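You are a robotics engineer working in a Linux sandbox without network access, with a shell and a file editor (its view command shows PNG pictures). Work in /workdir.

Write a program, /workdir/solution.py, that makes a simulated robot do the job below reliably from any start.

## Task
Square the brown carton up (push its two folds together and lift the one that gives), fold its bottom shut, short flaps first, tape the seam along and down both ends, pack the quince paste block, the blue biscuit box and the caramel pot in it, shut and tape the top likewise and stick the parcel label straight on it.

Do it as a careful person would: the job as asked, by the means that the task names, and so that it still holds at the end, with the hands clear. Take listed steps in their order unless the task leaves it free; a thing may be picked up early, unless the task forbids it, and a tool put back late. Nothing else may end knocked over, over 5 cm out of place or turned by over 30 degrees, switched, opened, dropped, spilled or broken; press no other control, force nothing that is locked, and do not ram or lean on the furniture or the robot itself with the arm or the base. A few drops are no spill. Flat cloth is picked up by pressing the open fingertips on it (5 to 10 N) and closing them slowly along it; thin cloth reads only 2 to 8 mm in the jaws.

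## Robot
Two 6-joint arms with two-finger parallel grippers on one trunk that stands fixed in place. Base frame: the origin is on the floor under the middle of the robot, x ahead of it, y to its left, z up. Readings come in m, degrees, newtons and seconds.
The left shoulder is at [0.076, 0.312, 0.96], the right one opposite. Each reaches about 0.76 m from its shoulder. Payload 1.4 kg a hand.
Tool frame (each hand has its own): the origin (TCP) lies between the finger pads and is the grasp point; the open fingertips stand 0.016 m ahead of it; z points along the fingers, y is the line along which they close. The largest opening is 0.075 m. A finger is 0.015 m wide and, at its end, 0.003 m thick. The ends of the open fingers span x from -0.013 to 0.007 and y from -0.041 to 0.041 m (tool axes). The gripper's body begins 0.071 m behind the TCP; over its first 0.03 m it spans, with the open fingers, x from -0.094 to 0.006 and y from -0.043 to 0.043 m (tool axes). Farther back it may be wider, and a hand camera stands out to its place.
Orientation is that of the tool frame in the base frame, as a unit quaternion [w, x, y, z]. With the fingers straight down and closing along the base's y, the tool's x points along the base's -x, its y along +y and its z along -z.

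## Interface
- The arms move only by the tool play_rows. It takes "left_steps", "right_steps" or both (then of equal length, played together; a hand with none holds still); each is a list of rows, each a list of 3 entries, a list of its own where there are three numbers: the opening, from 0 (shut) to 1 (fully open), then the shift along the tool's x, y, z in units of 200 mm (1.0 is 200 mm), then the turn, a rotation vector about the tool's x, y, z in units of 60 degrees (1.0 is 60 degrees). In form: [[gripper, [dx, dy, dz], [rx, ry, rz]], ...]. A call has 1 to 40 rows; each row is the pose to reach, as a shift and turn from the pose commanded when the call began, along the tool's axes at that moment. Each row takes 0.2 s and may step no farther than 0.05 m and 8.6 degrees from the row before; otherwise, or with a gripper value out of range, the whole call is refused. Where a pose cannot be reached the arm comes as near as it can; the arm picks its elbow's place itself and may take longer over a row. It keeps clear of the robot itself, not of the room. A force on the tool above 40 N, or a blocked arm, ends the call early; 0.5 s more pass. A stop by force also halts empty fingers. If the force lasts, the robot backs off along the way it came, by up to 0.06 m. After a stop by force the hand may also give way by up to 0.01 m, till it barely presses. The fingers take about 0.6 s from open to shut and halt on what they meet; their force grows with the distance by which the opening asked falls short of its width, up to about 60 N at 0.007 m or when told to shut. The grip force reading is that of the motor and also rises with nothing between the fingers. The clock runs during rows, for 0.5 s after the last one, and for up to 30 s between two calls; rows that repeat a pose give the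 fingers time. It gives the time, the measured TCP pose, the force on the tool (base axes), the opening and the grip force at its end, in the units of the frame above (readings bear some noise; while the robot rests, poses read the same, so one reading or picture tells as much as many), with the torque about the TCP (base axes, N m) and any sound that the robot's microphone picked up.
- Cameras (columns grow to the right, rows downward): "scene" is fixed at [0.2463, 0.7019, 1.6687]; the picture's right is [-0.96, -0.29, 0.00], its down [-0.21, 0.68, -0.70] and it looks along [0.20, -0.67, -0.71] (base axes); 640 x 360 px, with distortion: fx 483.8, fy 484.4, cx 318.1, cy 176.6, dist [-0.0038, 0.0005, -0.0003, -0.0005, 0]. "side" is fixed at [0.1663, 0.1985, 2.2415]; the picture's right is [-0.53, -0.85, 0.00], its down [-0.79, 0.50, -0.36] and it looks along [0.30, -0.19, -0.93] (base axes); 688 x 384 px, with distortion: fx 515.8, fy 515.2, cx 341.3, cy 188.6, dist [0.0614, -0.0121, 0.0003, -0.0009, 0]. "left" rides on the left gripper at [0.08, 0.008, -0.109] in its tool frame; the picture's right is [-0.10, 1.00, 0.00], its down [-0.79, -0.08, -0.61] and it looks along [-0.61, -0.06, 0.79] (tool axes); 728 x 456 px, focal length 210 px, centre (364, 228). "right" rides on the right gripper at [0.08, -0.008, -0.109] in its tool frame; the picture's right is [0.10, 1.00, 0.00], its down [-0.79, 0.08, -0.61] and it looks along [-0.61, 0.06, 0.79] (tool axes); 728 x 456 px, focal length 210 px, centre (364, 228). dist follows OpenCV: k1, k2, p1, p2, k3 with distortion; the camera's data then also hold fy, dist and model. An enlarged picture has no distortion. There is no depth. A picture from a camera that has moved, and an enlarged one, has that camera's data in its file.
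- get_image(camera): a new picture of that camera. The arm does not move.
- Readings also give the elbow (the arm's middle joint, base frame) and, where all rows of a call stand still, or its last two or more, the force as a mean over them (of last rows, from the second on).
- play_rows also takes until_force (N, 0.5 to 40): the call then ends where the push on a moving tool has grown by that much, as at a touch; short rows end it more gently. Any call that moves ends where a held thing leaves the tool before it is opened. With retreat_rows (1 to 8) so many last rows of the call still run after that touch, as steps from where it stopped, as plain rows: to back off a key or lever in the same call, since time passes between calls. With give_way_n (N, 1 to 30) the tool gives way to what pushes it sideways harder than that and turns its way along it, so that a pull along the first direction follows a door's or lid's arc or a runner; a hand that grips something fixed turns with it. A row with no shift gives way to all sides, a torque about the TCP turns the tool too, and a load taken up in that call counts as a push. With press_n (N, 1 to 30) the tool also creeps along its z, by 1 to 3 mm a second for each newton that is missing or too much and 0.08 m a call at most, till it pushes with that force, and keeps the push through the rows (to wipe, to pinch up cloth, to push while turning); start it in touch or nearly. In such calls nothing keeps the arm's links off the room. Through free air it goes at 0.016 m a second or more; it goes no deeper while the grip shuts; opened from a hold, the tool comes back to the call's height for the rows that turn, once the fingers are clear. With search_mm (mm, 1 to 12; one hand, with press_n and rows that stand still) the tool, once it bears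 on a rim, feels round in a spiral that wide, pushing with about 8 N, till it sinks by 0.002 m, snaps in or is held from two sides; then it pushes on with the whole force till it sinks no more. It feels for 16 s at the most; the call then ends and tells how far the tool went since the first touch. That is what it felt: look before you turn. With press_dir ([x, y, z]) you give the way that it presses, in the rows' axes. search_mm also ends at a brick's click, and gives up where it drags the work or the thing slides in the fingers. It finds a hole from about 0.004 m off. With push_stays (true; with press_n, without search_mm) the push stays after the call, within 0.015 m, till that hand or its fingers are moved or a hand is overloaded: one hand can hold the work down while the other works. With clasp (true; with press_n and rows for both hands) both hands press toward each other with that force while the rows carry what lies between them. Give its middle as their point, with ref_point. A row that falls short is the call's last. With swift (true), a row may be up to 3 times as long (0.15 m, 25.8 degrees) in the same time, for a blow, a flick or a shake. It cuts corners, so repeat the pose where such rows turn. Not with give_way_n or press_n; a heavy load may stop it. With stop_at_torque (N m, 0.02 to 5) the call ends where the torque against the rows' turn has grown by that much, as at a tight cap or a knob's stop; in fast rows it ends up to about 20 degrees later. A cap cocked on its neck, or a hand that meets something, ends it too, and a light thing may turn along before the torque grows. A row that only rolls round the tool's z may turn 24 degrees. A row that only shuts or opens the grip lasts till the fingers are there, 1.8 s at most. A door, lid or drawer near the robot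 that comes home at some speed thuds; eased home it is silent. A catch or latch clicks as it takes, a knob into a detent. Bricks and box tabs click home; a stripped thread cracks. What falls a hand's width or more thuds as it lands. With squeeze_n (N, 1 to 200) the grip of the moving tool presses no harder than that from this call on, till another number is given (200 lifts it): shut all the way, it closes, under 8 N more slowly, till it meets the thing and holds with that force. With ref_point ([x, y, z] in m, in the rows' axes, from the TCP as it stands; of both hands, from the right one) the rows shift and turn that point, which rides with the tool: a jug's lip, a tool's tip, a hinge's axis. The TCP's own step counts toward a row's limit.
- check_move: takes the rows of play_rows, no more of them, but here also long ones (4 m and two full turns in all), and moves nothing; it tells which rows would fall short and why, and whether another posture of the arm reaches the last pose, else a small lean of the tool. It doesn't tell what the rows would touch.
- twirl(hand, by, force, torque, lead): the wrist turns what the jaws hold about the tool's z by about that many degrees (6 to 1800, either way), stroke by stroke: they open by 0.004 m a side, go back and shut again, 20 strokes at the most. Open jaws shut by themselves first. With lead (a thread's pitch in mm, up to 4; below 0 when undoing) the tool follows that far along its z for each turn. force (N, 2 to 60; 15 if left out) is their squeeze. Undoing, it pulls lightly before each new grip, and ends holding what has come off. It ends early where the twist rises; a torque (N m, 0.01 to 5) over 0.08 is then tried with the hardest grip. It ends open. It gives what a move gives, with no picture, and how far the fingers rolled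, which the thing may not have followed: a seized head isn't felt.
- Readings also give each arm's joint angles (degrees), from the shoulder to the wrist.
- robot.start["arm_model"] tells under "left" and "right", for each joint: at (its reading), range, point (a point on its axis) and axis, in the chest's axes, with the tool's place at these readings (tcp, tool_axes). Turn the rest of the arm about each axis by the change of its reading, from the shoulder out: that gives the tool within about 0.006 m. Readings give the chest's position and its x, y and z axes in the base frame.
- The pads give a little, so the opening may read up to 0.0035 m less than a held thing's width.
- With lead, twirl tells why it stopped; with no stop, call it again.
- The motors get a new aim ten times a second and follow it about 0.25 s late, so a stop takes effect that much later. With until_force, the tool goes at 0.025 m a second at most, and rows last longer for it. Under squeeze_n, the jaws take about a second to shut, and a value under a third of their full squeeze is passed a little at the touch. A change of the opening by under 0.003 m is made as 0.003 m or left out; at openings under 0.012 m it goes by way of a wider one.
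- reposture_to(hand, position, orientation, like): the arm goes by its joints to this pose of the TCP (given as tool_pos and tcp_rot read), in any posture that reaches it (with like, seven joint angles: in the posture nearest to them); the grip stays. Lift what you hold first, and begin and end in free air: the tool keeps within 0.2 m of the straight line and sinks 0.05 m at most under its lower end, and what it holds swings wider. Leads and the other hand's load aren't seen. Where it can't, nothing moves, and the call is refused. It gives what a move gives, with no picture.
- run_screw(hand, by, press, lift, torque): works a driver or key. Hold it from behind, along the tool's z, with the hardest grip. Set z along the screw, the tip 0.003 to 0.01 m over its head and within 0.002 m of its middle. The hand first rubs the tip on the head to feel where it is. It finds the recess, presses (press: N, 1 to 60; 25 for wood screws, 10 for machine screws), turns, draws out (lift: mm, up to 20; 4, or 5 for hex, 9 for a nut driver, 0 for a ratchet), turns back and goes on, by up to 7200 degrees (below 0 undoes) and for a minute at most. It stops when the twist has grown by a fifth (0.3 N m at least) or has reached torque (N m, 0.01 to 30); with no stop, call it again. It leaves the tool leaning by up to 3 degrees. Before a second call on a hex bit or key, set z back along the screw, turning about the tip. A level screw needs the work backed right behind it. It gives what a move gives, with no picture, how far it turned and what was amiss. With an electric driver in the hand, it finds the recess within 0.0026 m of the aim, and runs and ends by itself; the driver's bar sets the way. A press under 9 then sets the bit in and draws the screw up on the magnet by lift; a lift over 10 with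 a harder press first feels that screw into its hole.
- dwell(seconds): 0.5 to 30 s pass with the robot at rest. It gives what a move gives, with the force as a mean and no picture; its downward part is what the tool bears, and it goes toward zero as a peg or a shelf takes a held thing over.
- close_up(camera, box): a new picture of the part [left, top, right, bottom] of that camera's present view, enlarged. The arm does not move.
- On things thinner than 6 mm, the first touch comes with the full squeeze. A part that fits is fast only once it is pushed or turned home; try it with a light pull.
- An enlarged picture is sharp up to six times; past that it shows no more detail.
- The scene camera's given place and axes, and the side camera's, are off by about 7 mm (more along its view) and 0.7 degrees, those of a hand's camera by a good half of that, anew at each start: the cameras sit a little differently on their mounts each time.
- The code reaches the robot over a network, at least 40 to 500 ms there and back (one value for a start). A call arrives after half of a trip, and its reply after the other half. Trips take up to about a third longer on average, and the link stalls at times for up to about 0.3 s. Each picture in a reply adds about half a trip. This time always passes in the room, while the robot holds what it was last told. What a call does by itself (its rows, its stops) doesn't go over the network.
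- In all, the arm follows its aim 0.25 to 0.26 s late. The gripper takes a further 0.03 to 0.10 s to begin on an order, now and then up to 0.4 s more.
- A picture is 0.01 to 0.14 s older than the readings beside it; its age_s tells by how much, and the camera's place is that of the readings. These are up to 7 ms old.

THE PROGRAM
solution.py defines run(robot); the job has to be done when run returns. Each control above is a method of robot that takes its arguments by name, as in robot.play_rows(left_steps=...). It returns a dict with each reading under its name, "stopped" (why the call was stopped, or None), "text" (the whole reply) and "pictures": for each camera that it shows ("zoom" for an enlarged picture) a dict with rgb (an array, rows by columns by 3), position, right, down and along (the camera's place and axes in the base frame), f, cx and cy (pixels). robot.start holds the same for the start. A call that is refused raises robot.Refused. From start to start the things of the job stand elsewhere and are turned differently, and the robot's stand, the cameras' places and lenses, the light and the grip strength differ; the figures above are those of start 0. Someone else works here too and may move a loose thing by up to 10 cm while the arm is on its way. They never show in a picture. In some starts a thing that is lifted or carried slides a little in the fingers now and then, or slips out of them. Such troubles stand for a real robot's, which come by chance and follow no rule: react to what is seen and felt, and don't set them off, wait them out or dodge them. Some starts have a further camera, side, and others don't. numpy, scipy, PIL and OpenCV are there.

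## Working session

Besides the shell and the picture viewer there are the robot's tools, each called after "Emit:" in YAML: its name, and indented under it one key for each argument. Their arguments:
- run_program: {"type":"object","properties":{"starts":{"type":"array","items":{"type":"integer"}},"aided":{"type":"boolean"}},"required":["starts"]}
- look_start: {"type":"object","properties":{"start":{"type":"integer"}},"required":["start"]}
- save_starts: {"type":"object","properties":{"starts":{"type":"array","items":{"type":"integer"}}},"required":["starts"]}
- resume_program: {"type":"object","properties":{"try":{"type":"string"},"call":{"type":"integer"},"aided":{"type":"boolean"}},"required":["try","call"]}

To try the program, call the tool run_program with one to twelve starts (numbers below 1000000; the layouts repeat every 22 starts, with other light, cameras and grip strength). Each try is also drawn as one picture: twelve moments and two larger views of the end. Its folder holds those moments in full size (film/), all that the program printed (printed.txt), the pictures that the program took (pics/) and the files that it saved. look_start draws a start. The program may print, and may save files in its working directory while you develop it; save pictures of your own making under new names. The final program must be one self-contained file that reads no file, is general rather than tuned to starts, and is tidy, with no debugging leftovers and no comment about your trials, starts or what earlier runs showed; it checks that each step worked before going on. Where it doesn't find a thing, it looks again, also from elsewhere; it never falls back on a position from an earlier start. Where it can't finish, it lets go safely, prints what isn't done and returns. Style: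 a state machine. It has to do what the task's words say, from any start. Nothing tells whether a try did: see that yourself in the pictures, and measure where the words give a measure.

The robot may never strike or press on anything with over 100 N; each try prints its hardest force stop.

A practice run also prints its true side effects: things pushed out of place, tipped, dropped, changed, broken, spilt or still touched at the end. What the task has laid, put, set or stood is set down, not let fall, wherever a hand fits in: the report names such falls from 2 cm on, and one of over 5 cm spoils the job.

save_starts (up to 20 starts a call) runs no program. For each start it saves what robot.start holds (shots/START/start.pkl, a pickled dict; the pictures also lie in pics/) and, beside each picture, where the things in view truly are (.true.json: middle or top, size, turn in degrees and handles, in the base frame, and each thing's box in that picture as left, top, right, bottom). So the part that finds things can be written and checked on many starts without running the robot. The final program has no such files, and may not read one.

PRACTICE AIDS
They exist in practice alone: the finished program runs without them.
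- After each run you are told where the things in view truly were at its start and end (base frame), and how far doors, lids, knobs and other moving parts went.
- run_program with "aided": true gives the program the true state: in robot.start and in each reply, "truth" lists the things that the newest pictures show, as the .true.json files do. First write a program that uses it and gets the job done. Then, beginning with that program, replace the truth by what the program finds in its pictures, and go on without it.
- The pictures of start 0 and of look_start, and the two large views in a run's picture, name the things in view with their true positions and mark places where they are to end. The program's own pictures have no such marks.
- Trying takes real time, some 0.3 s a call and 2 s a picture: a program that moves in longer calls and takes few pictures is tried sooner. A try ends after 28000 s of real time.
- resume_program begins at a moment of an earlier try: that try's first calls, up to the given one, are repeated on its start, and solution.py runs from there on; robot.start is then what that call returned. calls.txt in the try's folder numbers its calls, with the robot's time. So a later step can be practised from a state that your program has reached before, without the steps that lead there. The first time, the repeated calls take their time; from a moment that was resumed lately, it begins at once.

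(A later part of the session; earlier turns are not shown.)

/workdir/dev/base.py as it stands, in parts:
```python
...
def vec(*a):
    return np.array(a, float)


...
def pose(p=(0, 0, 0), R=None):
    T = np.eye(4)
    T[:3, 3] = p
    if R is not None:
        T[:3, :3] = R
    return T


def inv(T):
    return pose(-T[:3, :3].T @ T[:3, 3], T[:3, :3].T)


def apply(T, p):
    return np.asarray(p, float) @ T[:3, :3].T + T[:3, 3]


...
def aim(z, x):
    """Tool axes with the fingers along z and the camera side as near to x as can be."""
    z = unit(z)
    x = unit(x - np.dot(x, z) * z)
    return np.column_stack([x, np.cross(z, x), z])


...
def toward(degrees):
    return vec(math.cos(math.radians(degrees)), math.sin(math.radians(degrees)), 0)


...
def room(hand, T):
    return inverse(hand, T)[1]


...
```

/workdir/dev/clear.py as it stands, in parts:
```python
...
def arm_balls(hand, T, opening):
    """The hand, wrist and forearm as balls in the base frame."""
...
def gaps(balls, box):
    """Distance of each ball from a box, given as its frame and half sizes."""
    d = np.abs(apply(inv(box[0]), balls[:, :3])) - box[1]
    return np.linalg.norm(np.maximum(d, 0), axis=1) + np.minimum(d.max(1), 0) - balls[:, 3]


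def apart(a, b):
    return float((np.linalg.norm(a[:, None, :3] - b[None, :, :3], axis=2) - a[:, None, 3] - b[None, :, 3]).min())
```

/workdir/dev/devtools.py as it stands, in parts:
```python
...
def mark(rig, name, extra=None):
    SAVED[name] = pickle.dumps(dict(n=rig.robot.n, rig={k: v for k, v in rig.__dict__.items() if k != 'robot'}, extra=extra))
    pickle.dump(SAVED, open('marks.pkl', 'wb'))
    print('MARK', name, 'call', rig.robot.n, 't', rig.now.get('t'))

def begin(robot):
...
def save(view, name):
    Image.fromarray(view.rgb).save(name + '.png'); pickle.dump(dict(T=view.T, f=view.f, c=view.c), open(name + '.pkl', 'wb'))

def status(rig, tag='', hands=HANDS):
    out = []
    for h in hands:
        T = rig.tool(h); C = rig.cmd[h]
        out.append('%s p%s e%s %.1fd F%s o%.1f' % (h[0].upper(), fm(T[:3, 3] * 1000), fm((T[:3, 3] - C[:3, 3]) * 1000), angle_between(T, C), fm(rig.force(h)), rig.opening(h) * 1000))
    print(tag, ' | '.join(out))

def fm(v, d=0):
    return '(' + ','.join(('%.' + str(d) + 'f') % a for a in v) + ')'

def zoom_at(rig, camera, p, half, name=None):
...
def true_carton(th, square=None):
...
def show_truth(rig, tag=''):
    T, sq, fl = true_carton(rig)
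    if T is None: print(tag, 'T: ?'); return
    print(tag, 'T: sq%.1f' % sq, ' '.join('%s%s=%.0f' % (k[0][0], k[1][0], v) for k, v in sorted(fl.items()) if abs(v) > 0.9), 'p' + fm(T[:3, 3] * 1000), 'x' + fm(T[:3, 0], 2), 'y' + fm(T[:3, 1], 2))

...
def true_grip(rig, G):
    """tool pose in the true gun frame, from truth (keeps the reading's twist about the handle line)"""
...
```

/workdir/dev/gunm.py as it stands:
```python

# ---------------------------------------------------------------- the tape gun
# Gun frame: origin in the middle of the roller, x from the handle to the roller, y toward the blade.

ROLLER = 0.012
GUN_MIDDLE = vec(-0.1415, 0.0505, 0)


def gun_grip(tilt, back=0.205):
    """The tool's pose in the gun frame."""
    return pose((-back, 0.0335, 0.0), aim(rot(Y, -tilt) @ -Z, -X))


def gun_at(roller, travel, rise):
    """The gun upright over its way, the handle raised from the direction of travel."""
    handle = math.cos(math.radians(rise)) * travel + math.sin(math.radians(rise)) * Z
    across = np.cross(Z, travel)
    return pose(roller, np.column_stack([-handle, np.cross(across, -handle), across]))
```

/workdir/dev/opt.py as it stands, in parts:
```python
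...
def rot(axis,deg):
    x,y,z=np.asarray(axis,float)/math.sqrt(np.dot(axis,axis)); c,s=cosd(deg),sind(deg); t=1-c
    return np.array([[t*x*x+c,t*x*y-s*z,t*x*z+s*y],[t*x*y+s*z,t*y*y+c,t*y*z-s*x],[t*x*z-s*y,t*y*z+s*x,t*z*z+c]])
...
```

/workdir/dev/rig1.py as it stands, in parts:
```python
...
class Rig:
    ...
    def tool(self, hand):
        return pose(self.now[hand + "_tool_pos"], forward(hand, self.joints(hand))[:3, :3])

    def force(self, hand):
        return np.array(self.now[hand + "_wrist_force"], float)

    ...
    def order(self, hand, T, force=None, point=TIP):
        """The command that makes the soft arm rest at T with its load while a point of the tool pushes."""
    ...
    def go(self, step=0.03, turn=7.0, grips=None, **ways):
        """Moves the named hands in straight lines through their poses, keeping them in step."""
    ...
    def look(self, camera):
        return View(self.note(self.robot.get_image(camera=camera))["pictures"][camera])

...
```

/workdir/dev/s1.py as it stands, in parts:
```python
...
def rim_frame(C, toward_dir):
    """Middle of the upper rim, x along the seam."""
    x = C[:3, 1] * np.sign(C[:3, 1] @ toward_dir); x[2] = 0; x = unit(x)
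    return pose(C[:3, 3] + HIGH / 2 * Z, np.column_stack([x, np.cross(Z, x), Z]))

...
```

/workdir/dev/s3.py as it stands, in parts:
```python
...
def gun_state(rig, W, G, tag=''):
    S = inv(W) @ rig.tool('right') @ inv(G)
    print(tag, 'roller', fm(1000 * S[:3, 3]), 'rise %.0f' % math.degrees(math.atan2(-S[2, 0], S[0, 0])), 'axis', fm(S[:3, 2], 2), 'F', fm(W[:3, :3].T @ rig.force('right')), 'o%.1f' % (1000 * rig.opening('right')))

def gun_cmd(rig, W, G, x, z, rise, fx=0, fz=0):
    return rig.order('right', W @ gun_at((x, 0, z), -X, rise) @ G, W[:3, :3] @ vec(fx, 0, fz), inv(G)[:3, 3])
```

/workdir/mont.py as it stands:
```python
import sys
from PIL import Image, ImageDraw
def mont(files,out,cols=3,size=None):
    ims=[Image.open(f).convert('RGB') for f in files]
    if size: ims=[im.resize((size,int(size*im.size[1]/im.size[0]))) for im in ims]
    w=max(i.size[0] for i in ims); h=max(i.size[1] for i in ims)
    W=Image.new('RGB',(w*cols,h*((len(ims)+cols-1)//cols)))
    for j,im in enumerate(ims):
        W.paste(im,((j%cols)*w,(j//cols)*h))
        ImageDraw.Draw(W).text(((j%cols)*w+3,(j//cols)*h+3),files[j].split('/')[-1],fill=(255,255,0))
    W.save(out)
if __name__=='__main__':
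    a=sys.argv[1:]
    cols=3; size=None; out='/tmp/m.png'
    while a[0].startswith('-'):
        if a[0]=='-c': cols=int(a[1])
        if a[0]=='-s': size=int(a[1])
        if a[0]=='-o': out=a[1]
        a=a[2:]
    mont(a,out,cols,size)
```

View /tmp/m.png

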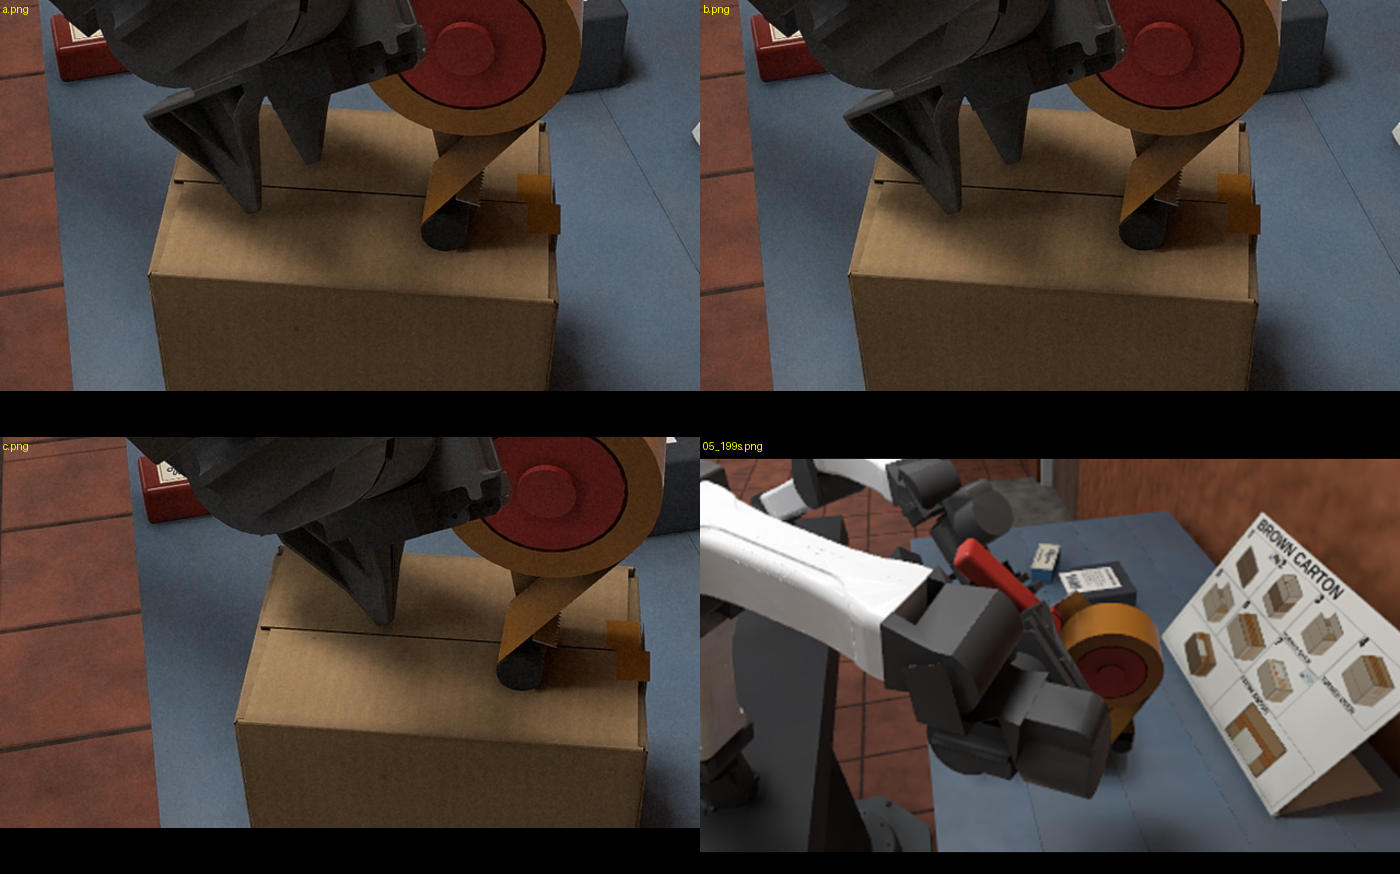

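```bash
cd /workdir && python3 - <<'E'
from PIL import Image
import numpy as np
a=Image.open('runs/032_start13/d.png').crop((240,100,480,240)).resize((840,490),Image.LANCZOS)
b=Image.open('runs/033_start13/a.png').crop((340,120,560,248)).resize((840,490),Image.LANCZOS)
m=np.hstack([np.array(a.convert('RGB')),np.array(b.convert('RGB'))]); m=(255*(m/255.)**0.6).astype('u1')
Image.fromarray(m).save('/tmp/m.png')
E
```

```text
(no output)
```

View /tmp/m.png

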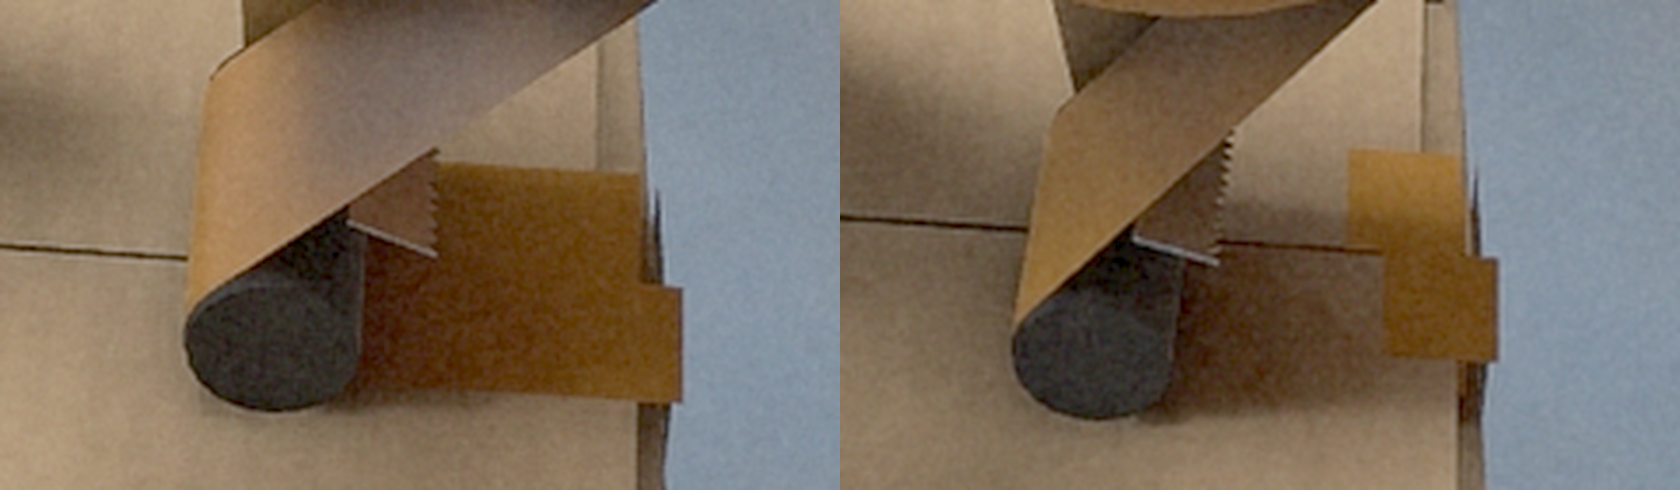

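```bash
cd /workdir/dev
cat opt.py; cat > /tmp/t2.py <<'E'
__file__='/workdir/dev/off.py'
exec(open('/workdir/dev/off.py').read())
for p in ('gunm.py','clear.py'): exec(open('/workdir/dev/'+p).read())
TIP=vec(0,0,.016)
def sind(a): return math.sin(math.radians(a))
def cosd(a): return math.cos(math.radians(a))
def at_point(p, R, point=TIP): return pose(np.asarray(p, float) - R @ point, R)
GB=np.array([(x,.0335,0,.019) for x in np.linspace(-.28,-.17,5)]+[(-.109+.035*cosd(a),.058+.035*sind(a),z,.02) for a in range(0,360,45) for z in (-.01,.01)]+[(x,y,-.02,.01) for x,y in ((-.05,.01),(-.1,.0),(-.15,.02))]+[(0,0,z,.012) for z in (-.017,0,.017)])
G=gun_grip(28,.2)
def gunballs(W,x,z,r):
    S=W@gun_at((x,0,z),-X,r); return np.column_stack([apply(S,GB[:,:3]),GB[:,3]]), arm_balls('right',S@G,.022), room('right',S@G)
for W in (pose((.46,-.2,.9115),rot(Z,-12)),pose((.46,-.2,.845),rot(Z,-12))):
    box=(W@pose((0,0,-.085)),vec(.1085,.0735,.085))
    A=[gunballs(W,*s) for s in ((.12,-.04,80),(.12,0,80),(.08,.014,80),(.04,.014,80))]
    B=[gunballs(W,*s) for s in ((.04,.014,80),(0,.014,65),(-.05,.014,55),(-.1,.014,45),(-.12,-.05,45),(-.12,-.05,75))]
    print([round(a[2]) for a in A+B])
    corner=vec(.006,0,.016)
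    for name,tip,S,w in (('hold',(-.06,0,0),A,.055),('anchor',(.0,.058,0),B,0),('anchor',(.04,.058,0),B,0)):
      print(name,tip)
      for hd in (-40,-55,-70,-85):
        row=[]
        for pitch in (20,30,40,50):
            R=W[:3,:3]@aim(cosd(pitch)*toward(hd)-sind(pitch)*Z,-Z); T=at_point(apply(W,tip),R,corner); L=arm_balls('left',T,w)
            row.append('%3.0f g%3.0f a%3.0f c%3.0f t%3.0f'%(room('left',T),1000*min(apart(L,s[0]) for s in S),1000*min(apart(L,s[1]) for s in S),1000*gaps(L[30:],box).min(),1000*(L[:,2]-L[:,3]-.74).min()))
        print(hd,' | '.join(row))
E
python3 /tmp/t2.py
```

```text
exec(open('/workdir/dev/off.py').read().replace("os.path.dirname(os.path.abspath(__file__))","'/workdir/dev'"))
import functools
TIP=vec(0,0,.016)
for p in ('gunm.py','clear.py'): exec(open('/workdir/dev/'+p).read())
hand_balls=functools.lru_cache(None)(hand_balls)
def sind(a): return math.sin(math.radians(a))
def cosd(a): return math.cos(math.radians(a))
def at_point(p, R, point=TIP): return pose(np.asarray(p, float) - R @ point, R)
def rot(axis,deg):
    x,y,z=np.asarray(axis,float)/math.sqrt(np.dot(axis,axis)); c,s=cosd(deg),sind(deg); t=1-c
    return np.array([[t*x*x+c,t*x*y-s*z,t*x*z+s*y],[t*x*y+s*z,t*y*y+c,t*y*z-s*x],[t*x*z-s*y,t*y*z+s*x,t*z*z+c]])
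OUT={'far':X,'near':-X,'left':Y,'right':-Y}
def flap_box(W,side,a):
    o=OUT[side]; long=side in('left','right'); h=o*((SHORT if long else LONG)/2+CARD/2)-(0 if long else 0.004)*Z
    d=cosd(a)*Z-sind(a)*o; n=cosd(a)*o+sind(a)*Z
    return W@pose(h+d*FLAP/2,np.column_stack([d,np.cross(n,d),n])),vec(FLAP/2,(LONG if long else SHORT)/2-SLOT,CARD/2)
def wall_box(W,side):
    o=OUT[side]; long=side in('left','right')
    return W@pose(o*((SHORT if long else LONG)/2+CARD/2)-HIGH/2*Z,np.column_stack([Z,np.cross(o,Z),o])),vec(HIGH/2,(LONG if long else SHORT)/2,CARD/2)
def search(f,x0,sig,iters=40,pop=30,seed=0):
    rng=np.random.default_rng(seed); m=np.array(x0,float); s=np.array(sig,float); best=(f(m),m.copy())
    for i in range(iters):
        P=m+s*rng.standard_normal((pop,len(m))); v=np.array([f(p) for p in P]); k=np.argsort(-v)[:pop//4]
        if v[k[0]]>best[0]: best=(v[k[0]],P[k[0]].copy())
        s=0.7*s+0.3*np.sqrt(((P[k]-m)**2).mean(0)); m=P[k].mean(0)
    return best
def lean_axes(along,across,spin):
    """fingers point down, tipped toward +x by along and +y by across; camera toward heading spin"""
    return aim(vec(math.tan(math.radians(along)),math.tan(math.radians(across)),-1),toward(spin))
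def on_flap(out, reach, a, rho, off=0.0):
    normal = cosd(a) * out + sind(a) * Z
    hinge = out * (reach / 2 + CARD / 2) - (0.004 if reach == LONG else 0) * Z
    return hinge + rho * (cosd(a) * Z - sind(a) * out) + (0.004 + off) * normal, normal
[13, -25, 8, 16, 16, 23, 22, 20, 13, 21]
hold (-0.06, 0, 0)
-40  61 g 64 a137 c 32 t130 |  68 g 62 a116 c 47 t155 |  52 g 47 a 95 c 55 t173 |  30 g 31 a 76 c 62 t173
-55  63 g 60 a127 c 32 t130 |  66 g 52 a106 c 44 t155 |  51 g 38 a 87 c 47 t173 |  28 g 27 a 67 c 56 t173
-70  55 g 53 a116 c 33 t130 |  59 g 40 a 96 c 47 t155 |  44 g 31 a 79 c 52 t173 |  19 g 27 a 51 c 60 t173
-85  38 g 38 a103 c 34 t130 |  45 g 29 a 85 c 47 t155 |  29 g 27 a 60 c 60 t173 | -24 g 28 a 35 c 66 t173
anchor (0.0, 0.058, 0)
-40  63 g 23 a 72 c 36 t130 |  64 g 21 a 67 c 48 t155 |  48 g  4 a 56 c 60 t173 |  23 g -9 a 37 c 66 t173
-55  63 g 23 a 91 c 48 t130 |  60 g 20 a 77 c 55 t155 |  43 g 14 a 62 c 61 t173 |  17 g -5 a 54 c 66 t173
-70  46 g 23 a109 c 55 t130 |  50 g 20 a 88 c 59 t155 |  32 g 18 a 69 c 62 t173 | -21 g  1 a 56 c 66 t173
-85  31 g 24 a120 c 59 t130 |  30 g 21 a 98 c 61 t155 |   3 g 18 a 77 c 64 t173 | -79 g  7 a 60 c 67 t173
anchor (0.04, 0.058, 0)
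-40  65 g 23 a 87 c 36 t130 |  52 g 19 a 78 c 48 t155 |  31 g 12 a 64 c 60 t173 | -40 g -4 a 44 c 66 t173
-55  60 g 23 a102 c 48 t130 |  46 g 20 a 87 c 55 t155 |  24 g 18 a 70 c 61 t173 | -60 g  3 a 55 c 66 t173
-70  44 g 23 a117 c 55 t130 |  32 g 20 a 97 c 59 t155 |  -6 g 18 a 76 c 62 t173 | -102 g  7 a 59 c 66 t173
-85  24 g 24 a125 c 59 t130 | -30 g 21 a102 c 61 t155 | -97 g 18 a 81 c 64 t173 | -166 g  8 a 64 c 67 t173
[25, 20, 24, 24, 24, 23, 22, 14, -2, 21]
hold (-0.06, 0, 0)
-40  49 g 64 a137 c 32 t 63 |  69 g 62 a116 c 47 t 89 |  60 g 47 a 95 c 55 t106 |  41 g 31 a 76 c 62 t106
-55  51 g 60 a127 c 32 t 63 |  71 g 52 a106 c 44 t 89 |  58 g 38 a 87 c 47 t106 |  40 g 27 a 67 c 56 t106
-70  55 g 53 a116 c 33 t 63 |  59 g 40 a 96 c 47 t 89 |  52 g 31 a 79 c 52 t106 |  34 g 27 a 51 c 60 t106
-85  38 g 38 a103 c 34 t 63 |  45 g 29 a 85 c 47 t 89 |  40 g 27 a 60 c 60 t106 |  20 g 28 a 33 c 66 t106
anchor (0.0, 0.058, 0)
-40  51 g 23 a 72 c 36 t 63 |  70 g 21 a 67 c 48 t 89 |  56 g  4 a 56 c 60 t106 |  36 g -9 a 37 c 66 t106
-55  55 g 23 a 91 c 48 t 63 |  66 g 20 a 77 c 55 t 89 |  52 g 14 a 62 c 61 t106 |  32 g -5 a 54 c 66 t106
-70  46 g 23 a109 c 55 t 63 |  51 g 20 a 88 c 59 t 89 |  42 g 18 a 69 c 62 t106 |  20 g  1 a 56 c 66 t106
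-85  31 g 24 a120 c 59 t 63 |  39 g 21 a 98 c 61 t 89 |  22 g 18 a 77 c 64 t106 | -32 g  7 a 60 c 67 t106
anchor (0.04, 0.058, 0)
-40  56 g 23 a 87 c 36 t 63 |  57 g 19 a 78 c 48 t 89 |  41 g 12 a 64 c 60 t106 |  12 g -4 a 38 c 66 t106
-55  61 g 23 a102 c 48 t 63 |  52 g 20 a 87 c 55 t 89 |  35 g 18 a 70 c 61 t106 |  -6 g  3 a 52 c 66 t106
-70  44 g 23 a117 c 55 t 63 |  40 g 20 a 97 c 59 t 89 |  20 g 18 a 76 c 62 t106 | -56 g  7 a 59 c 66 t106
-85  30 g 24 a125 c 59 t 63 |  12 g 21 a102 c 61 t 89 | -55 g 18 a 81 c 64 t106 | -119 g  8 a 64 c 67 t106
```

```bash
cd /workdir/dev && cat > e21.py <<'E'
#parts base.py cam.py model.py gunm.py rig1.py s1.py s2.py s3.py
def run(robot):
    rig,(W,G)=begin(robot)
    def shot(n,x=0): 
        zoom_at(rig,'scene',apply(W,(x,0,0)),0.11,n); gun_state(rig,W,true_grip(rig,G),n); C,sq,fl=true_carton(rig); print('   ',fl.get(('front','bottom')),fl.get(('back','bottom')),fm(1000*apply(inv(W),C[:3,3])))
    corner = vec(0.006, 0, 0.016)
    def at(x,y,z,hd,pitch,force=0): return rig.order('left', W@at_point((x,y,z),aim(cosd(pitch)*toward(hd)-sind(pitch)*Z,-Z),corner), -force * Z, corner)
    rig.go(step=0.015,left=[at(-0.05,0.005,0.002,-33,48,3),at(-0.07,0.02,0.025,-35,40),at(-0.09,0.08,0.04,-45,32)]); shot('a')
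    rig.go(step=0.015,left=[at(0.0,0.06,0.03,-55,32),at(0.0,0.058,0.002,-55,32),at(0.0,0.058,0.002,-55,32,12)],grips={'left':0}); status(rig,'anchor',['left'])
    mark(rig,'anchor',(W,G))
    rig.go(step=0.008,right=gun_cmd(rig,W,G,0.02,0.014,66,-2,-10)); shot('b')
    rig.go(step=0.008,right=[gun_cmd(rig,W,G,-0.04,0.014,55,-2,-10),gun_cmd(rig,W,G,-0.085,0.014,46,-2,-8)]); shot('c',-0.05)
    mark(rig,'edge',(W,G))
    rig.go(step=0.005,right=[gun_cmd(rig,W,G,-0.105,0.014,45,-2,-3),gun_cmd(rig,W,G,-0.115,0.009,45,-1,-2),gun_cmd(rig,W,G,-0.118,-0.005,45,1,-2)]); shot('d',-0.08)
    rig.go(step=0.005,right=[gun_cmd(rig,W,G,-0.118,-0.02,45,4,-2),gun_cmd(rig,W,G,-0.118,-0.05,45,5,-2)]); shot('e',-0.08)
    mark(rig,'low',(W,G))
    for r in (55,65,75):
        rig.go(step=0.005,turn=3,right=gun_cmd(rig,W,G,-0.118,-0.05,r,4,-2)); shot('f%d'%r,-0.08)
    mark(rig,'cut',(W,G))
E
python3 mk.py e21.py 32 top
```

```text
try 032_start13 call 110
```

Emit:
resume_program:
  try: "032_start13"
  call: 110
  aided: true

```text
start 13: the program ran to its end; ended at 246 s after 17 calls; force stops 0; side effects: gal carton right is still touched; gal gun is still touched; picture: runs/034_start13/film.png
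truly, at the start (base frame, m): brown carton middle [0.475, -0.08, 0.742], turned -90.0 degrees; quince paste block middle [0.361, 0.182, 0.758], turned -178.0 degrees; brown carton inside top [0.43, -0.08, 0.813], turned -90.0 degrees; blue biscuit box middle [0.61, 0.275, 0.761], turned -114.0 degrees; caramel pot middle [0.45, 0.358, 0.764], turned 125.0 degrees; parcel label middle [0.665, 0.11, 0.815], turned -90.0 degrees; brown carton front bottom flap middle [0.389, -0.08, 0.742], turned to 0.0 degrees (shut 90.0, open 0.0); brown carton left bottom flap middle [0.393, -0.045, 0.748], turned to 0.0 degrees (shut 90.0, open 0.0); brown carton back bottom flap middle [0.389, -0.22, 0.751], turned to 0.0 degrees (shut 90.0, open 0.0); brown carton right bottom flap middle [0.393, -0.255, 0.744], turned to -0.0 degrees (shut 90.0, open 0.0); brown carton left wall middle [0.475, -0.045, 0.748], turned to 2.0 degrees (shut 90.0, open 0.0); brown carton back wall middle [0.475, -0.22, 0.751], turned to 178.0 degrees (shut 90.0, open 0.0); brown carton right wall middle [0.475, -0.255, 0.744], turned to 2.0 degrees (shut 90.0, open 0.0); brown carton left top flap middle [0.557, -0.045, 0.748], turned to 0.0 degrees (shut 90.0, open 0.0); brown carton front top flap middle [0.561, -0.08, 0.742], turned to 0.0 degrees (shut 90.0, open 0.0); brown carton back top flap middle [0.561, -0.22, 0.751], turned to 0.0 degrees (shut 90.0, open 0.0)
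truly, at the end (base frame, m): brown carton middle [0.307, -0.042, 0.866], turned 159.0 degrees; quince paste block middle [0.361, 0.182, 0.758], turned -178.0 degrees; brown carton inside top [0.273, -0.109, 0.904], turned 159.0 degrees; blue biscuit box middle [0.61, 0.275, 0.761], turned -114.0 degrees; caramel pot middle [0.45, 0.358, 0.764], turned 125.0 degrees; parcel label middle [0.665, 0.11, 0.815], turned -90.0 degrees; brown carton left top flap middle [0.4, -0.148, 0.801], turned to 0.0 degrees (shut 90.0, open 0.0); red tape gun middle [0.398, -0.188, 1.016], turned -26.0 degrees; brown carton left wall middle [0.383, -0.148, 0.882], turned to 92.6 degrees (shut 90.0, open 0.0); brown carton left bottom flap middle [0.34, -0.137, 0.921], turned to 89.6 degrees (shut 90.0, open 0.0); brown carton front top flap middle [0.325, -0.042, 0.781], turned to 0.2 degrees (shut 90.0, open 0.0); brown carton front bottom flap middle [0.284, -0.075, 0.913], turned to 89.4 degrees (shut 90.0, open 0.0); brown carton back bottom flap middle [0.265, -0.145, 0.909], turned to 89.2 degrees (shut 90.0, open 0.0); brown carton back top flap middle [0.281, -0.178, 0.772], turned to 0.5 degrees (shut 90.0, open 0.0); brown carton back wall middle [0.263, -0.179, 0.856], turned to 87.4 degrees (shut 90.0, open 0.0); brown carton right bottom flap middle [0.211, -0.083, 0.893], turned to 89.7 degrees (shut 90.0, open 0.0)
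truly, parts that move: brown carton front bottom flap turns from 90 (shut) to 0 (open) degrees: 0 at the start, 0 to 90.3 on the way, 89.4 at the end; brown carton left bottom flap turns from 90 (shut) to 0 (open) degrees: 0 at the start, 0 to 90 on the way, 89.6 at the end; brown carton back bottom flap turns from 90 (shut) to 0 (open) degrees: 0 at the start, 0 to 89.2 on the way, 89.2 at the end; brown carton right bottom flap turns from 90 (shut) to 0 (open) degrees: -0 at the start, -0 to 90 on the way, 89.7 at the end; brown carton left wall turns from 90 (shut) to 0 (open) degrees: 2 at the start, 2 to 92.6 on the way, 92.6 at the end; brown carton back wall turns from 90 (shut) to 0 (open) degrees: 178 at the start, 87.4 to 178 on the way, 87.4 at the end; brown carton right wall turns from 90 (shut) to 0 (open) degrees: 2 at the start, 2 to 92.5 on the way, 90.5 at the end; brown carton left top flap turns from 90 (shut) to 0 (open) degrees: 0 at the start, 0 to 0 on the way, 0 at the end
   [call 111 play_rows] heard: rip
a roller (37,-35,-29) rise 79 axis (-0.03,-0.99,0.12) F (2,-0,-2) o21.8
    89.5 89.2 (-82,-1,-51)
anchor L p(488,-136,915) e(37,-38,89) 17.7d F(1,0,10) o0.0
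MARK anchor call 113 t 224.1
   [call 114 play_rows] heard: snap
b roller (-34,-43,-53) rise 80 axis (-0.04,-0.99,0.16) F (4,-0,-5) o21.8
    89.4 89.2 (-151,11,-50)
c roller (-79,-34,-15) rise 49 axis (-0.09,-0.99,0.08) F (8,3,1) o21.8
    89.4 89.2 (-213,22,-35)
MARK edge call 117 t 232.0
d roller (-96,-14,3) rise 41 axis (-0.05,-1.00,0.03) F (3,-1,-1) o21.8
    89.4 89.2 (-215,30,-51)
e roller (-70,-23,-19) rise 36 axis (-0.10,-0.99,0.02) F (4,-2,-2) o21.8
    89.4 89.2 (-215,31,-51)
MARK low call 121 t 238.4
f55 roller (-74,-18,-34) rise 47 axis (-0.07,-1.00,0.04) F (-1,1,-5) o21.8
    89.4 89.2 (-215,31,-51)
f65 roller (-73,-16,-41) rise 57 axis (-0.04,-1.00,0.05) F (-2,0,-7) o21.8
    89.4 89.2 (-215,31,-51)
f75 roller (-68,-15,-45) rise 65 axis (-0.02,-1.00,0.05) F (-4,0,-7) o21.8
    89.4 89.2 (-215,31,-51)
MARK cut call 127 t 245.6
```

```bash
cd /workdir && d=$(ls -d runs/* | tail -1); python3 mont.py -c 3 -s 600 $d/{a,b,c,d,e,f55,f65,f75}.png
```

```text
(no output)
```

View /tmp/m.png

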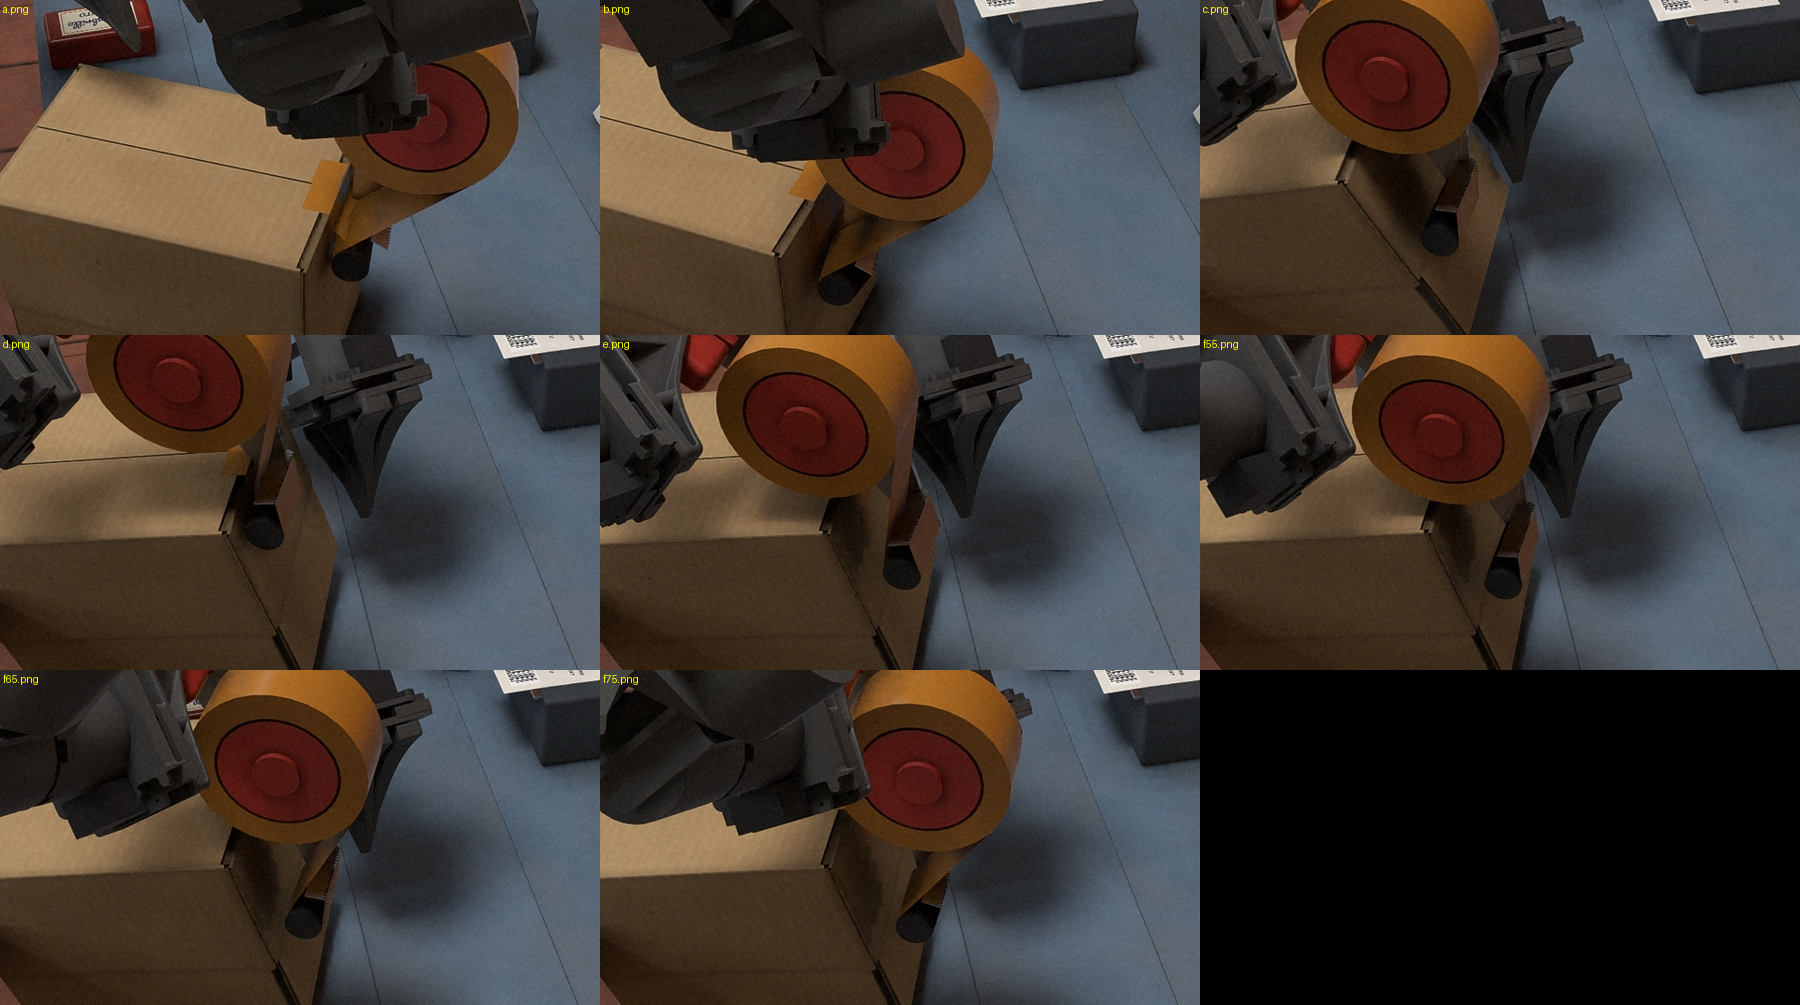

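```bash
cd /workdir/dev
cat > e22.py <<'E'
#parts base.py cam.py model.py gunm.py rig1.py s1.py s2.py s3.py
def run(robot):
    rig,(W,G)=begin(robot)
    def shot(n,x=0.075): 
        zoom_at(rig,'scene',apply(W,(x,0,0)),0.05,n); gun_state(rig,W,true_grip(rig,G),n)
    shot('a')
    def mv(n,x,z,fx,fz,step=0.006): rig.go(step=step,right=gun_cmd(rig,W,G,x,z,80,fx,fz)); shot(n)
    mv('b',0.07,0.014,-2,-8)
    mv('c',0.07,0.028,-2,0)
    mv('d',0.07,0.014,-2,-16)
    mv('e',0.07,0.028,-2,0)
    mv('f',0.07,0.014,0,-16)
    mv('g',0.10,0.014,1,-16)
    mv('h',0.06,0.014,-2,-16,0.003)
    mv('i',0.06,0.028,-2,0)
    mark(rig,'x',(W,G))
E
python3 mk.py e22.py 32 top
```

```text
try 032_start13 call 110
```

Emit:
resume_program:
  try: "032_start13"
  call: 110
  aided: true

```text
start 13: the program ran to its end; ended at 249 s after 17 calls; force stops 0; side effects: gal carton front bottom is still touched; gal gun is still touched; picture: runs/035_start13/film.png
truly, at the start (base frame, m): brown carton middle [0.475, -0.08, 0.742], turned -90.0 degrees; quince paste block middle [0.361, 0.182, 0.758], turned -178.0 degrees; brown carton inside top [0.43, -0.08, 0.813], turned -90.0 degrees; blue biscuit box middle [0.61, 0.275, 0.761], turned -114.0 degrees; caramel pot middle [0.45, 0.358, 0.764], turned 125.0 degrees; parcel label middle [0.665, 0.11, 0.815], turned -90.0 degrees; brown carton front bottom flap middle [0.389, -0.08, 0.742], turned to 0.0 degrees (shut 90.0, open 0.0); brown carton left bottom flap middle [0.393, -0.045, 0.748], turned to 0.0 degrees (shut 90.0, open 0.0); brown carton back bottom flap middle [0.389, -0.22, 0.751], turned to 0.0 degrees (shut 90.0, open 0.0); brown carton right bottom flap middle [0.393, -0.255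, 0.744], turned to -0.0 degrees (shut 90.0, open 0.0); brown carton left wall middle [0.475, -0.045, 0.748], turned to 2.0 degrees (shut 90.0, open 0.0); brown carton back wall middle [0.475, -0.22, 0.751], turned to 178.0 degrees (shut 90.0, open 0.0); brown carton right wall middle [0.475, -0.255, 0.744], turned to 2.0 degrees (shut 90.0, open 0.0); brown carton left top flap middle [0.557, -0.045, 0.748], turned to 0.0 degrees (shut 90.0, open 0.0); brown carton front top flap middle [0.561, -0.08, 0.742], turned to 0.0 degrees (shut 90.0, open 0.0); brown carton back top flap middle [0.561, -0.22, 0.751], turned to 0.0 degrees (shut 90.0, open 0.0)
truly, at the end (base frame, m): brown carton middle [0.5, -0.138, 0.861], turned 161.0 degrees; quince paste block middle [0.361, 0.182, 0.758], turned -178.0 degrees; brown carton inside top [0.477, -0.206, 0.906], turned 161.0 degrees; blue biscuit box middle [0.61, 0.275, 0.761], turned -114.0 degrees; caramel pot middle [0.45, 0.358, 0.764], turned 125.0 degrees; parcel label middle [0.665, 0.11, 0.815], turned -90.0 degrees; brown carton right bottom flap middle [0.413, -0.183, 0.908], turned to 90.0 degrees (shut 90.0, open 0.0); brown carton front bottom flap middle [0.489, -0.172, 0.912], turned to 90.4 degrees (shut 90.0, open 0.0); brown carton back bottom flap middle [0.471, -0.242, 0.912], turned to 90.3 degrees (shut 90.0, open 0.0); red tape gun middle [0.546, -0.233, 1.084], turned -25.0 degrees; brown carton right wall middle [0.379, -0.173, 0.861], turned to 92.4 degrees (shut 90.0, open 0.0); brown carton back wall middle [0.46, -0.276, 0.861], turned to 87.6 degrees (shut 90.0, open 0.0); brown carton left bottom flap middle [0.547, -0.231, 0.908], turned to 90.0 degrees (shut 90.0, open 0.0); brown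 carton right top flap middle [0.379, -0.173, 0.779], turned to -0.0 degrees (shut 90.0, open 0.0); brown carton left wall middle [0.581, -0.241, 0.861], turned to 92.4 degrees (shut 90.0, open 0.0); brown carton front top flap middle [0.5, -0.138, 0.775], turned to 0.4 degrees (shut 90.0, open 0.0)
truly, parts that move: brown carton front bottom flap turns from 90 (shut) to 0 (open) degrees: 0 at the start, 0 to 90.4 on the way, 90.4 at the end; brown carton left bottom flap turns from 90 (shut) to 0 (open) degrees: 0 at the start, 0 to 90.1 on the way, 90 at the end; brown carton back bottom flap turns from 90 (shut) to 0 (open) degrees: 0 at the start, 0 to 90.4 on the way, 90.3 at the end; brown carton right bottom flap turns from 90 (shut) to 0 (open) degrees: -0 at the start, -0 to 90.1 on the way, 90 at the end; brown carton left wall turns from 90 (shut) to 0 (open) degrees: 2 at the start, 2 to 92.5 on the way, 92.4 at the end; brown carton back wall turns from 90 (shut) to 0 (open) degrees: 178 at the start, 87.5 to 178 on the way, 87.6 at the end; brown carton right wall turns from 90 (shut) to 0 (open) degrees: 2 at the start, 2 to 92.5 on the way, 92.4 at the end; brown carton left top flap turns from 90 (shut) to 0 (open) degrees: 0 at the start, 0 to 0 on the way, 0 at the end
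a roller (120,-27,7) rise 62 axis (-0.02,-1.00,0.09) F (3,-0,5) o21.8
b roller (119,-26,7) rise 70 axis (-0.01,-1.00,0.08) F (1,0,-1) o21.8
c roller (50,-2,25) rise 84 axis (-0.00,-1.00,0.00) F (7,-1,-1) o21.8
   [call 116 play_rows] heard: snap, rip
d roller (44,-6,14) rise 85 axis (-0.01,-1.00,0.02) F (1,-1,13) o21.8
e roller (49,-5,27) rise 83 axis (0.01,-1.00,0.01) F (-9,2,-8) o21.8
f roller (48,-8,14) rise 84 axis (-0.01,-1.00,0.02) F (-0,-1,12) o21.8
   [call 122 play_rows] heard: rip
g roller (70,-0,13) rise 85 axis (-0.01,-1.00,0.00) F (-8,1,8) o21.8
h roller (55,-3,14) rise 81 axis (0.00,-1.00,-0.00) F (4,-0,12) o21.8
   [call 126 play_rows] heard: rip, rip
i roller (38,-5,26) rise 84 axis (0.01,-1.00,0.01) F (6,-2,-2) o21.8
MARK x call 127 t 248.4
```

```bash
cd /workdir && d=$(ls -d runs/* | tail -1); python3 mont.py -c 3 -s 560 $d/{a,b,c,d,e,f,g,h,i}.png
```

```text
(no output)
```

View /tmp/m.png

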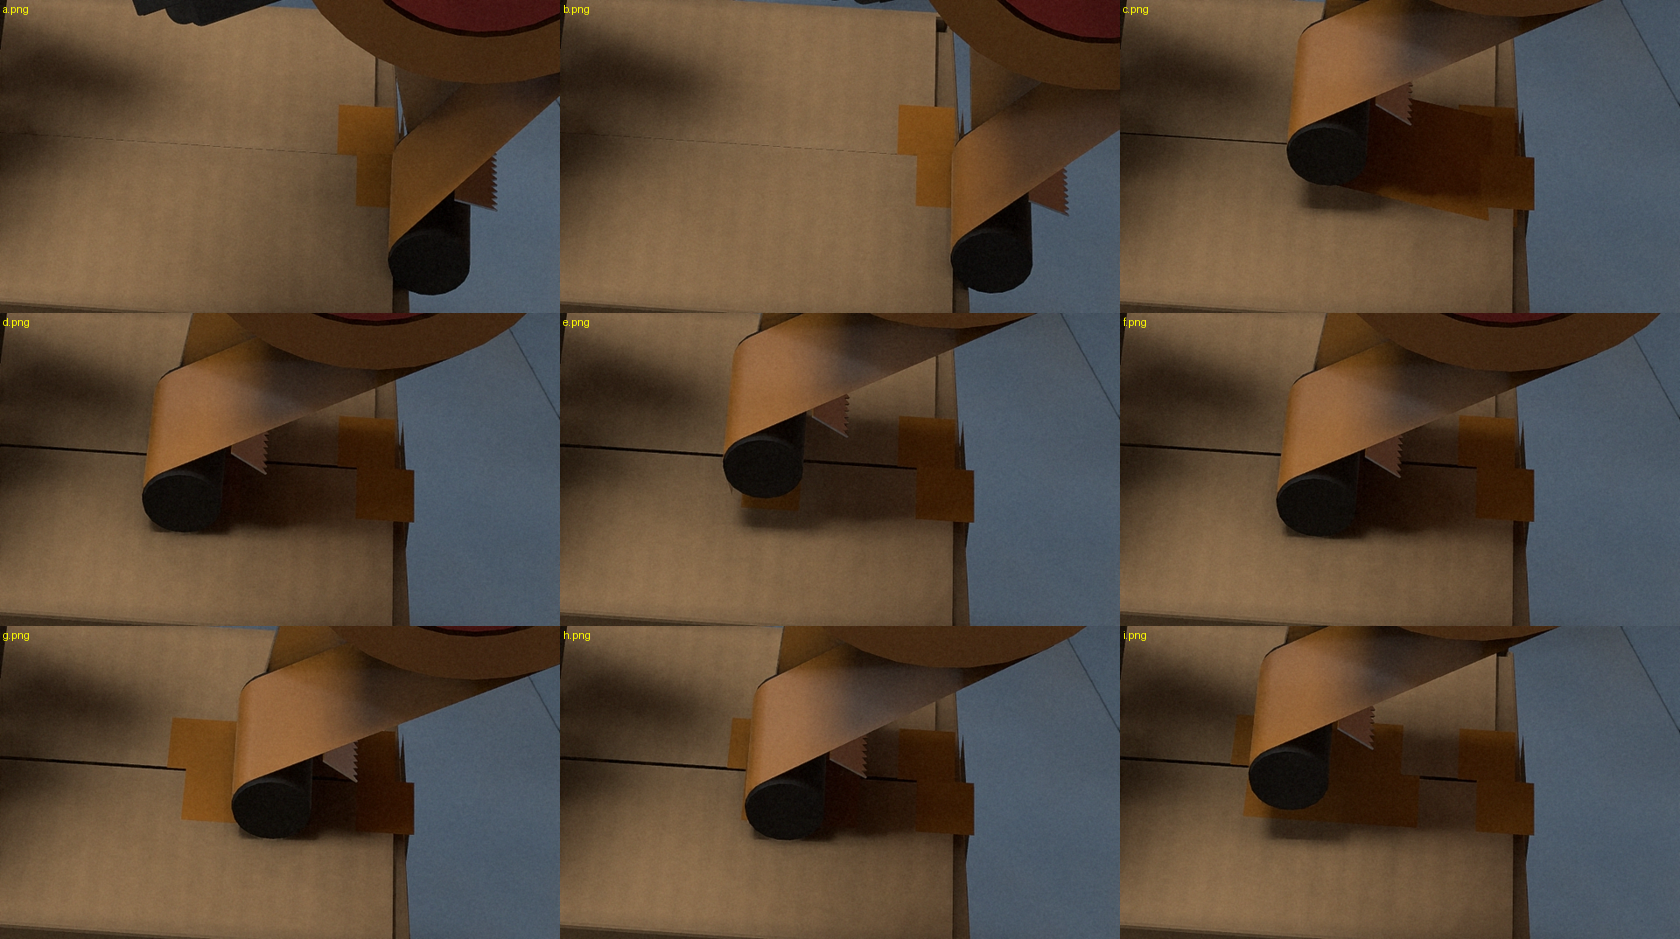

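```bash
cd /workdir/dev
cat > s4.py <<'E'

class Roller:
    def __init__(self, rig, W, G):
        self.rig, self.W, self.G, self.bias = rig, W, G, np.zeros(3)
    def place(self):
        return (inv(self.W) @ self.rig.tool('right') @ inv(self.G))[:3, 3]
    def cmd(self, x, z, rise, fx=0, fz=0):
        return self.rig.order('right', self.W @ gun_at(vec(x, 0, z) + self.bias, -X, rise) @ self.G, self.W[:3, :3] @ vec(fx, 0, fz), inv(self.G)[:3, 3])
    def to(self, x, z, rise, fx=0, fz=0, step=0.006, tries=1, gain=0.7):
        for k in range(tries):
            stop = self.rig.go(step=step, turn=3, right=self.cmd(x, z, rise, fx, fz))
            err = (vec(x, 0, z) - self.place()) * (not fx, 1, not fz)
            print('  %.0f,%.0f' % (1000 * x, 1000 * z), 'at', fm(1000 * self.place()), 'b', fm(1000 * self.bias), 'F', fm(self.W[:3, :3].T @ self.rig.force('right')), stop or '')
            self.bias = np.clip(self.bias + gain * err, -0.035, 0.035)
            if np.abs(err).max() < 0.004: break
E
cat > e23.py <<'E'
#parts base.py cam.py model.py gunm.py rig1.py s1.py s2.py s3.py s4.py
def run(robot):
    rig,(W,G)=begin(robot)
    rig.look('side'); G=true_grip(rig,G); C,sq,fl=true_carton(rig); W=rim_frame(C,X)@pose((0.003,0,0))
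    r=Roller(rig,W,G)
    def shot(n,x=0,h=0.07): zoom_at(rig,'scene',apply(W,(x,0,0)),h,n)
    corner = vec(0.006, 0, 0.016)
    def at(x,y,z,hd,pitch,force=0): return rig.order('left', W@at_point((x,y,z),aim(cosd(pitch)*toward(hd)-sind(pitch)*Z,-Z),corner), -force * Z, corner)
    r.to(0.13,-0.042,80,tries=3)
    r.to(0.1205,-0.042,80,-9); r.to(0.1205,-0.022,80,-9); r.to(0.1205,-0.006,80,-8)
    r.to(0.1205,-0.004,80,-1,step=0.012); r.to(0.122,0.022,78,tries=2); r.to(0.102,0.022,76,tries=3); shot('a',0.07)
    r.to(0.100,0.014,76,0,-11); shot('b',0.07)
    for x in (0.08,0.06,0.045): r.to(x,0.014,76,0,-11)
    shot('c',0.07)
    rig.go(step=0.015,left=[at(-0.05,0.005,0.002,-33,48,2),at(-0.052,0.008,0.03,-33,45),at(-0.09,0.08,0.04,-45,32)])
    rig.go(step=0.015,left=[at(0.0,0.06,0.03,-55,32),at(0.0,0.058,0.002,-55,32),at(0.0,0.058,0.002,-55,32,12)],grips={'left':0})
    rig.look('side'); show_truth(rig)
    for x in (0.02,-0.01,-0.04,-0.07,-0.095): r.to(x,0.014,np.interp(x,(-0.09,0.04),(45,76)),0,-11)
    shot('d',0,0.1); mark(rig,'edge',(W,G,r.bias))
    r.to(-0.1,0.02,45,step=0.012); r.to(-0.127,0.016,45,tries=2); r.to(-0.127,-0.01,45,tries=2); shot('e',-0.07)
    r.to(-0.1205,-0.01,45,8); r.to(-0.1205,-0.03,45,8); r.to(-0.1205,-0.05,45,8); shot('f',-0.07)
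    mark(rig,'low',(W,G,r.bias))
    for a in (55,65,75):
        r.to(-0.1205,-0.05,a,6); shot('g%d'%a,-0.07)
    show_truth(rig); mark(rig,'cut',(W,G,r.bias))
E
python3 mk.py e23.py 32 down
```

```text
try 032_start13 call 99
```

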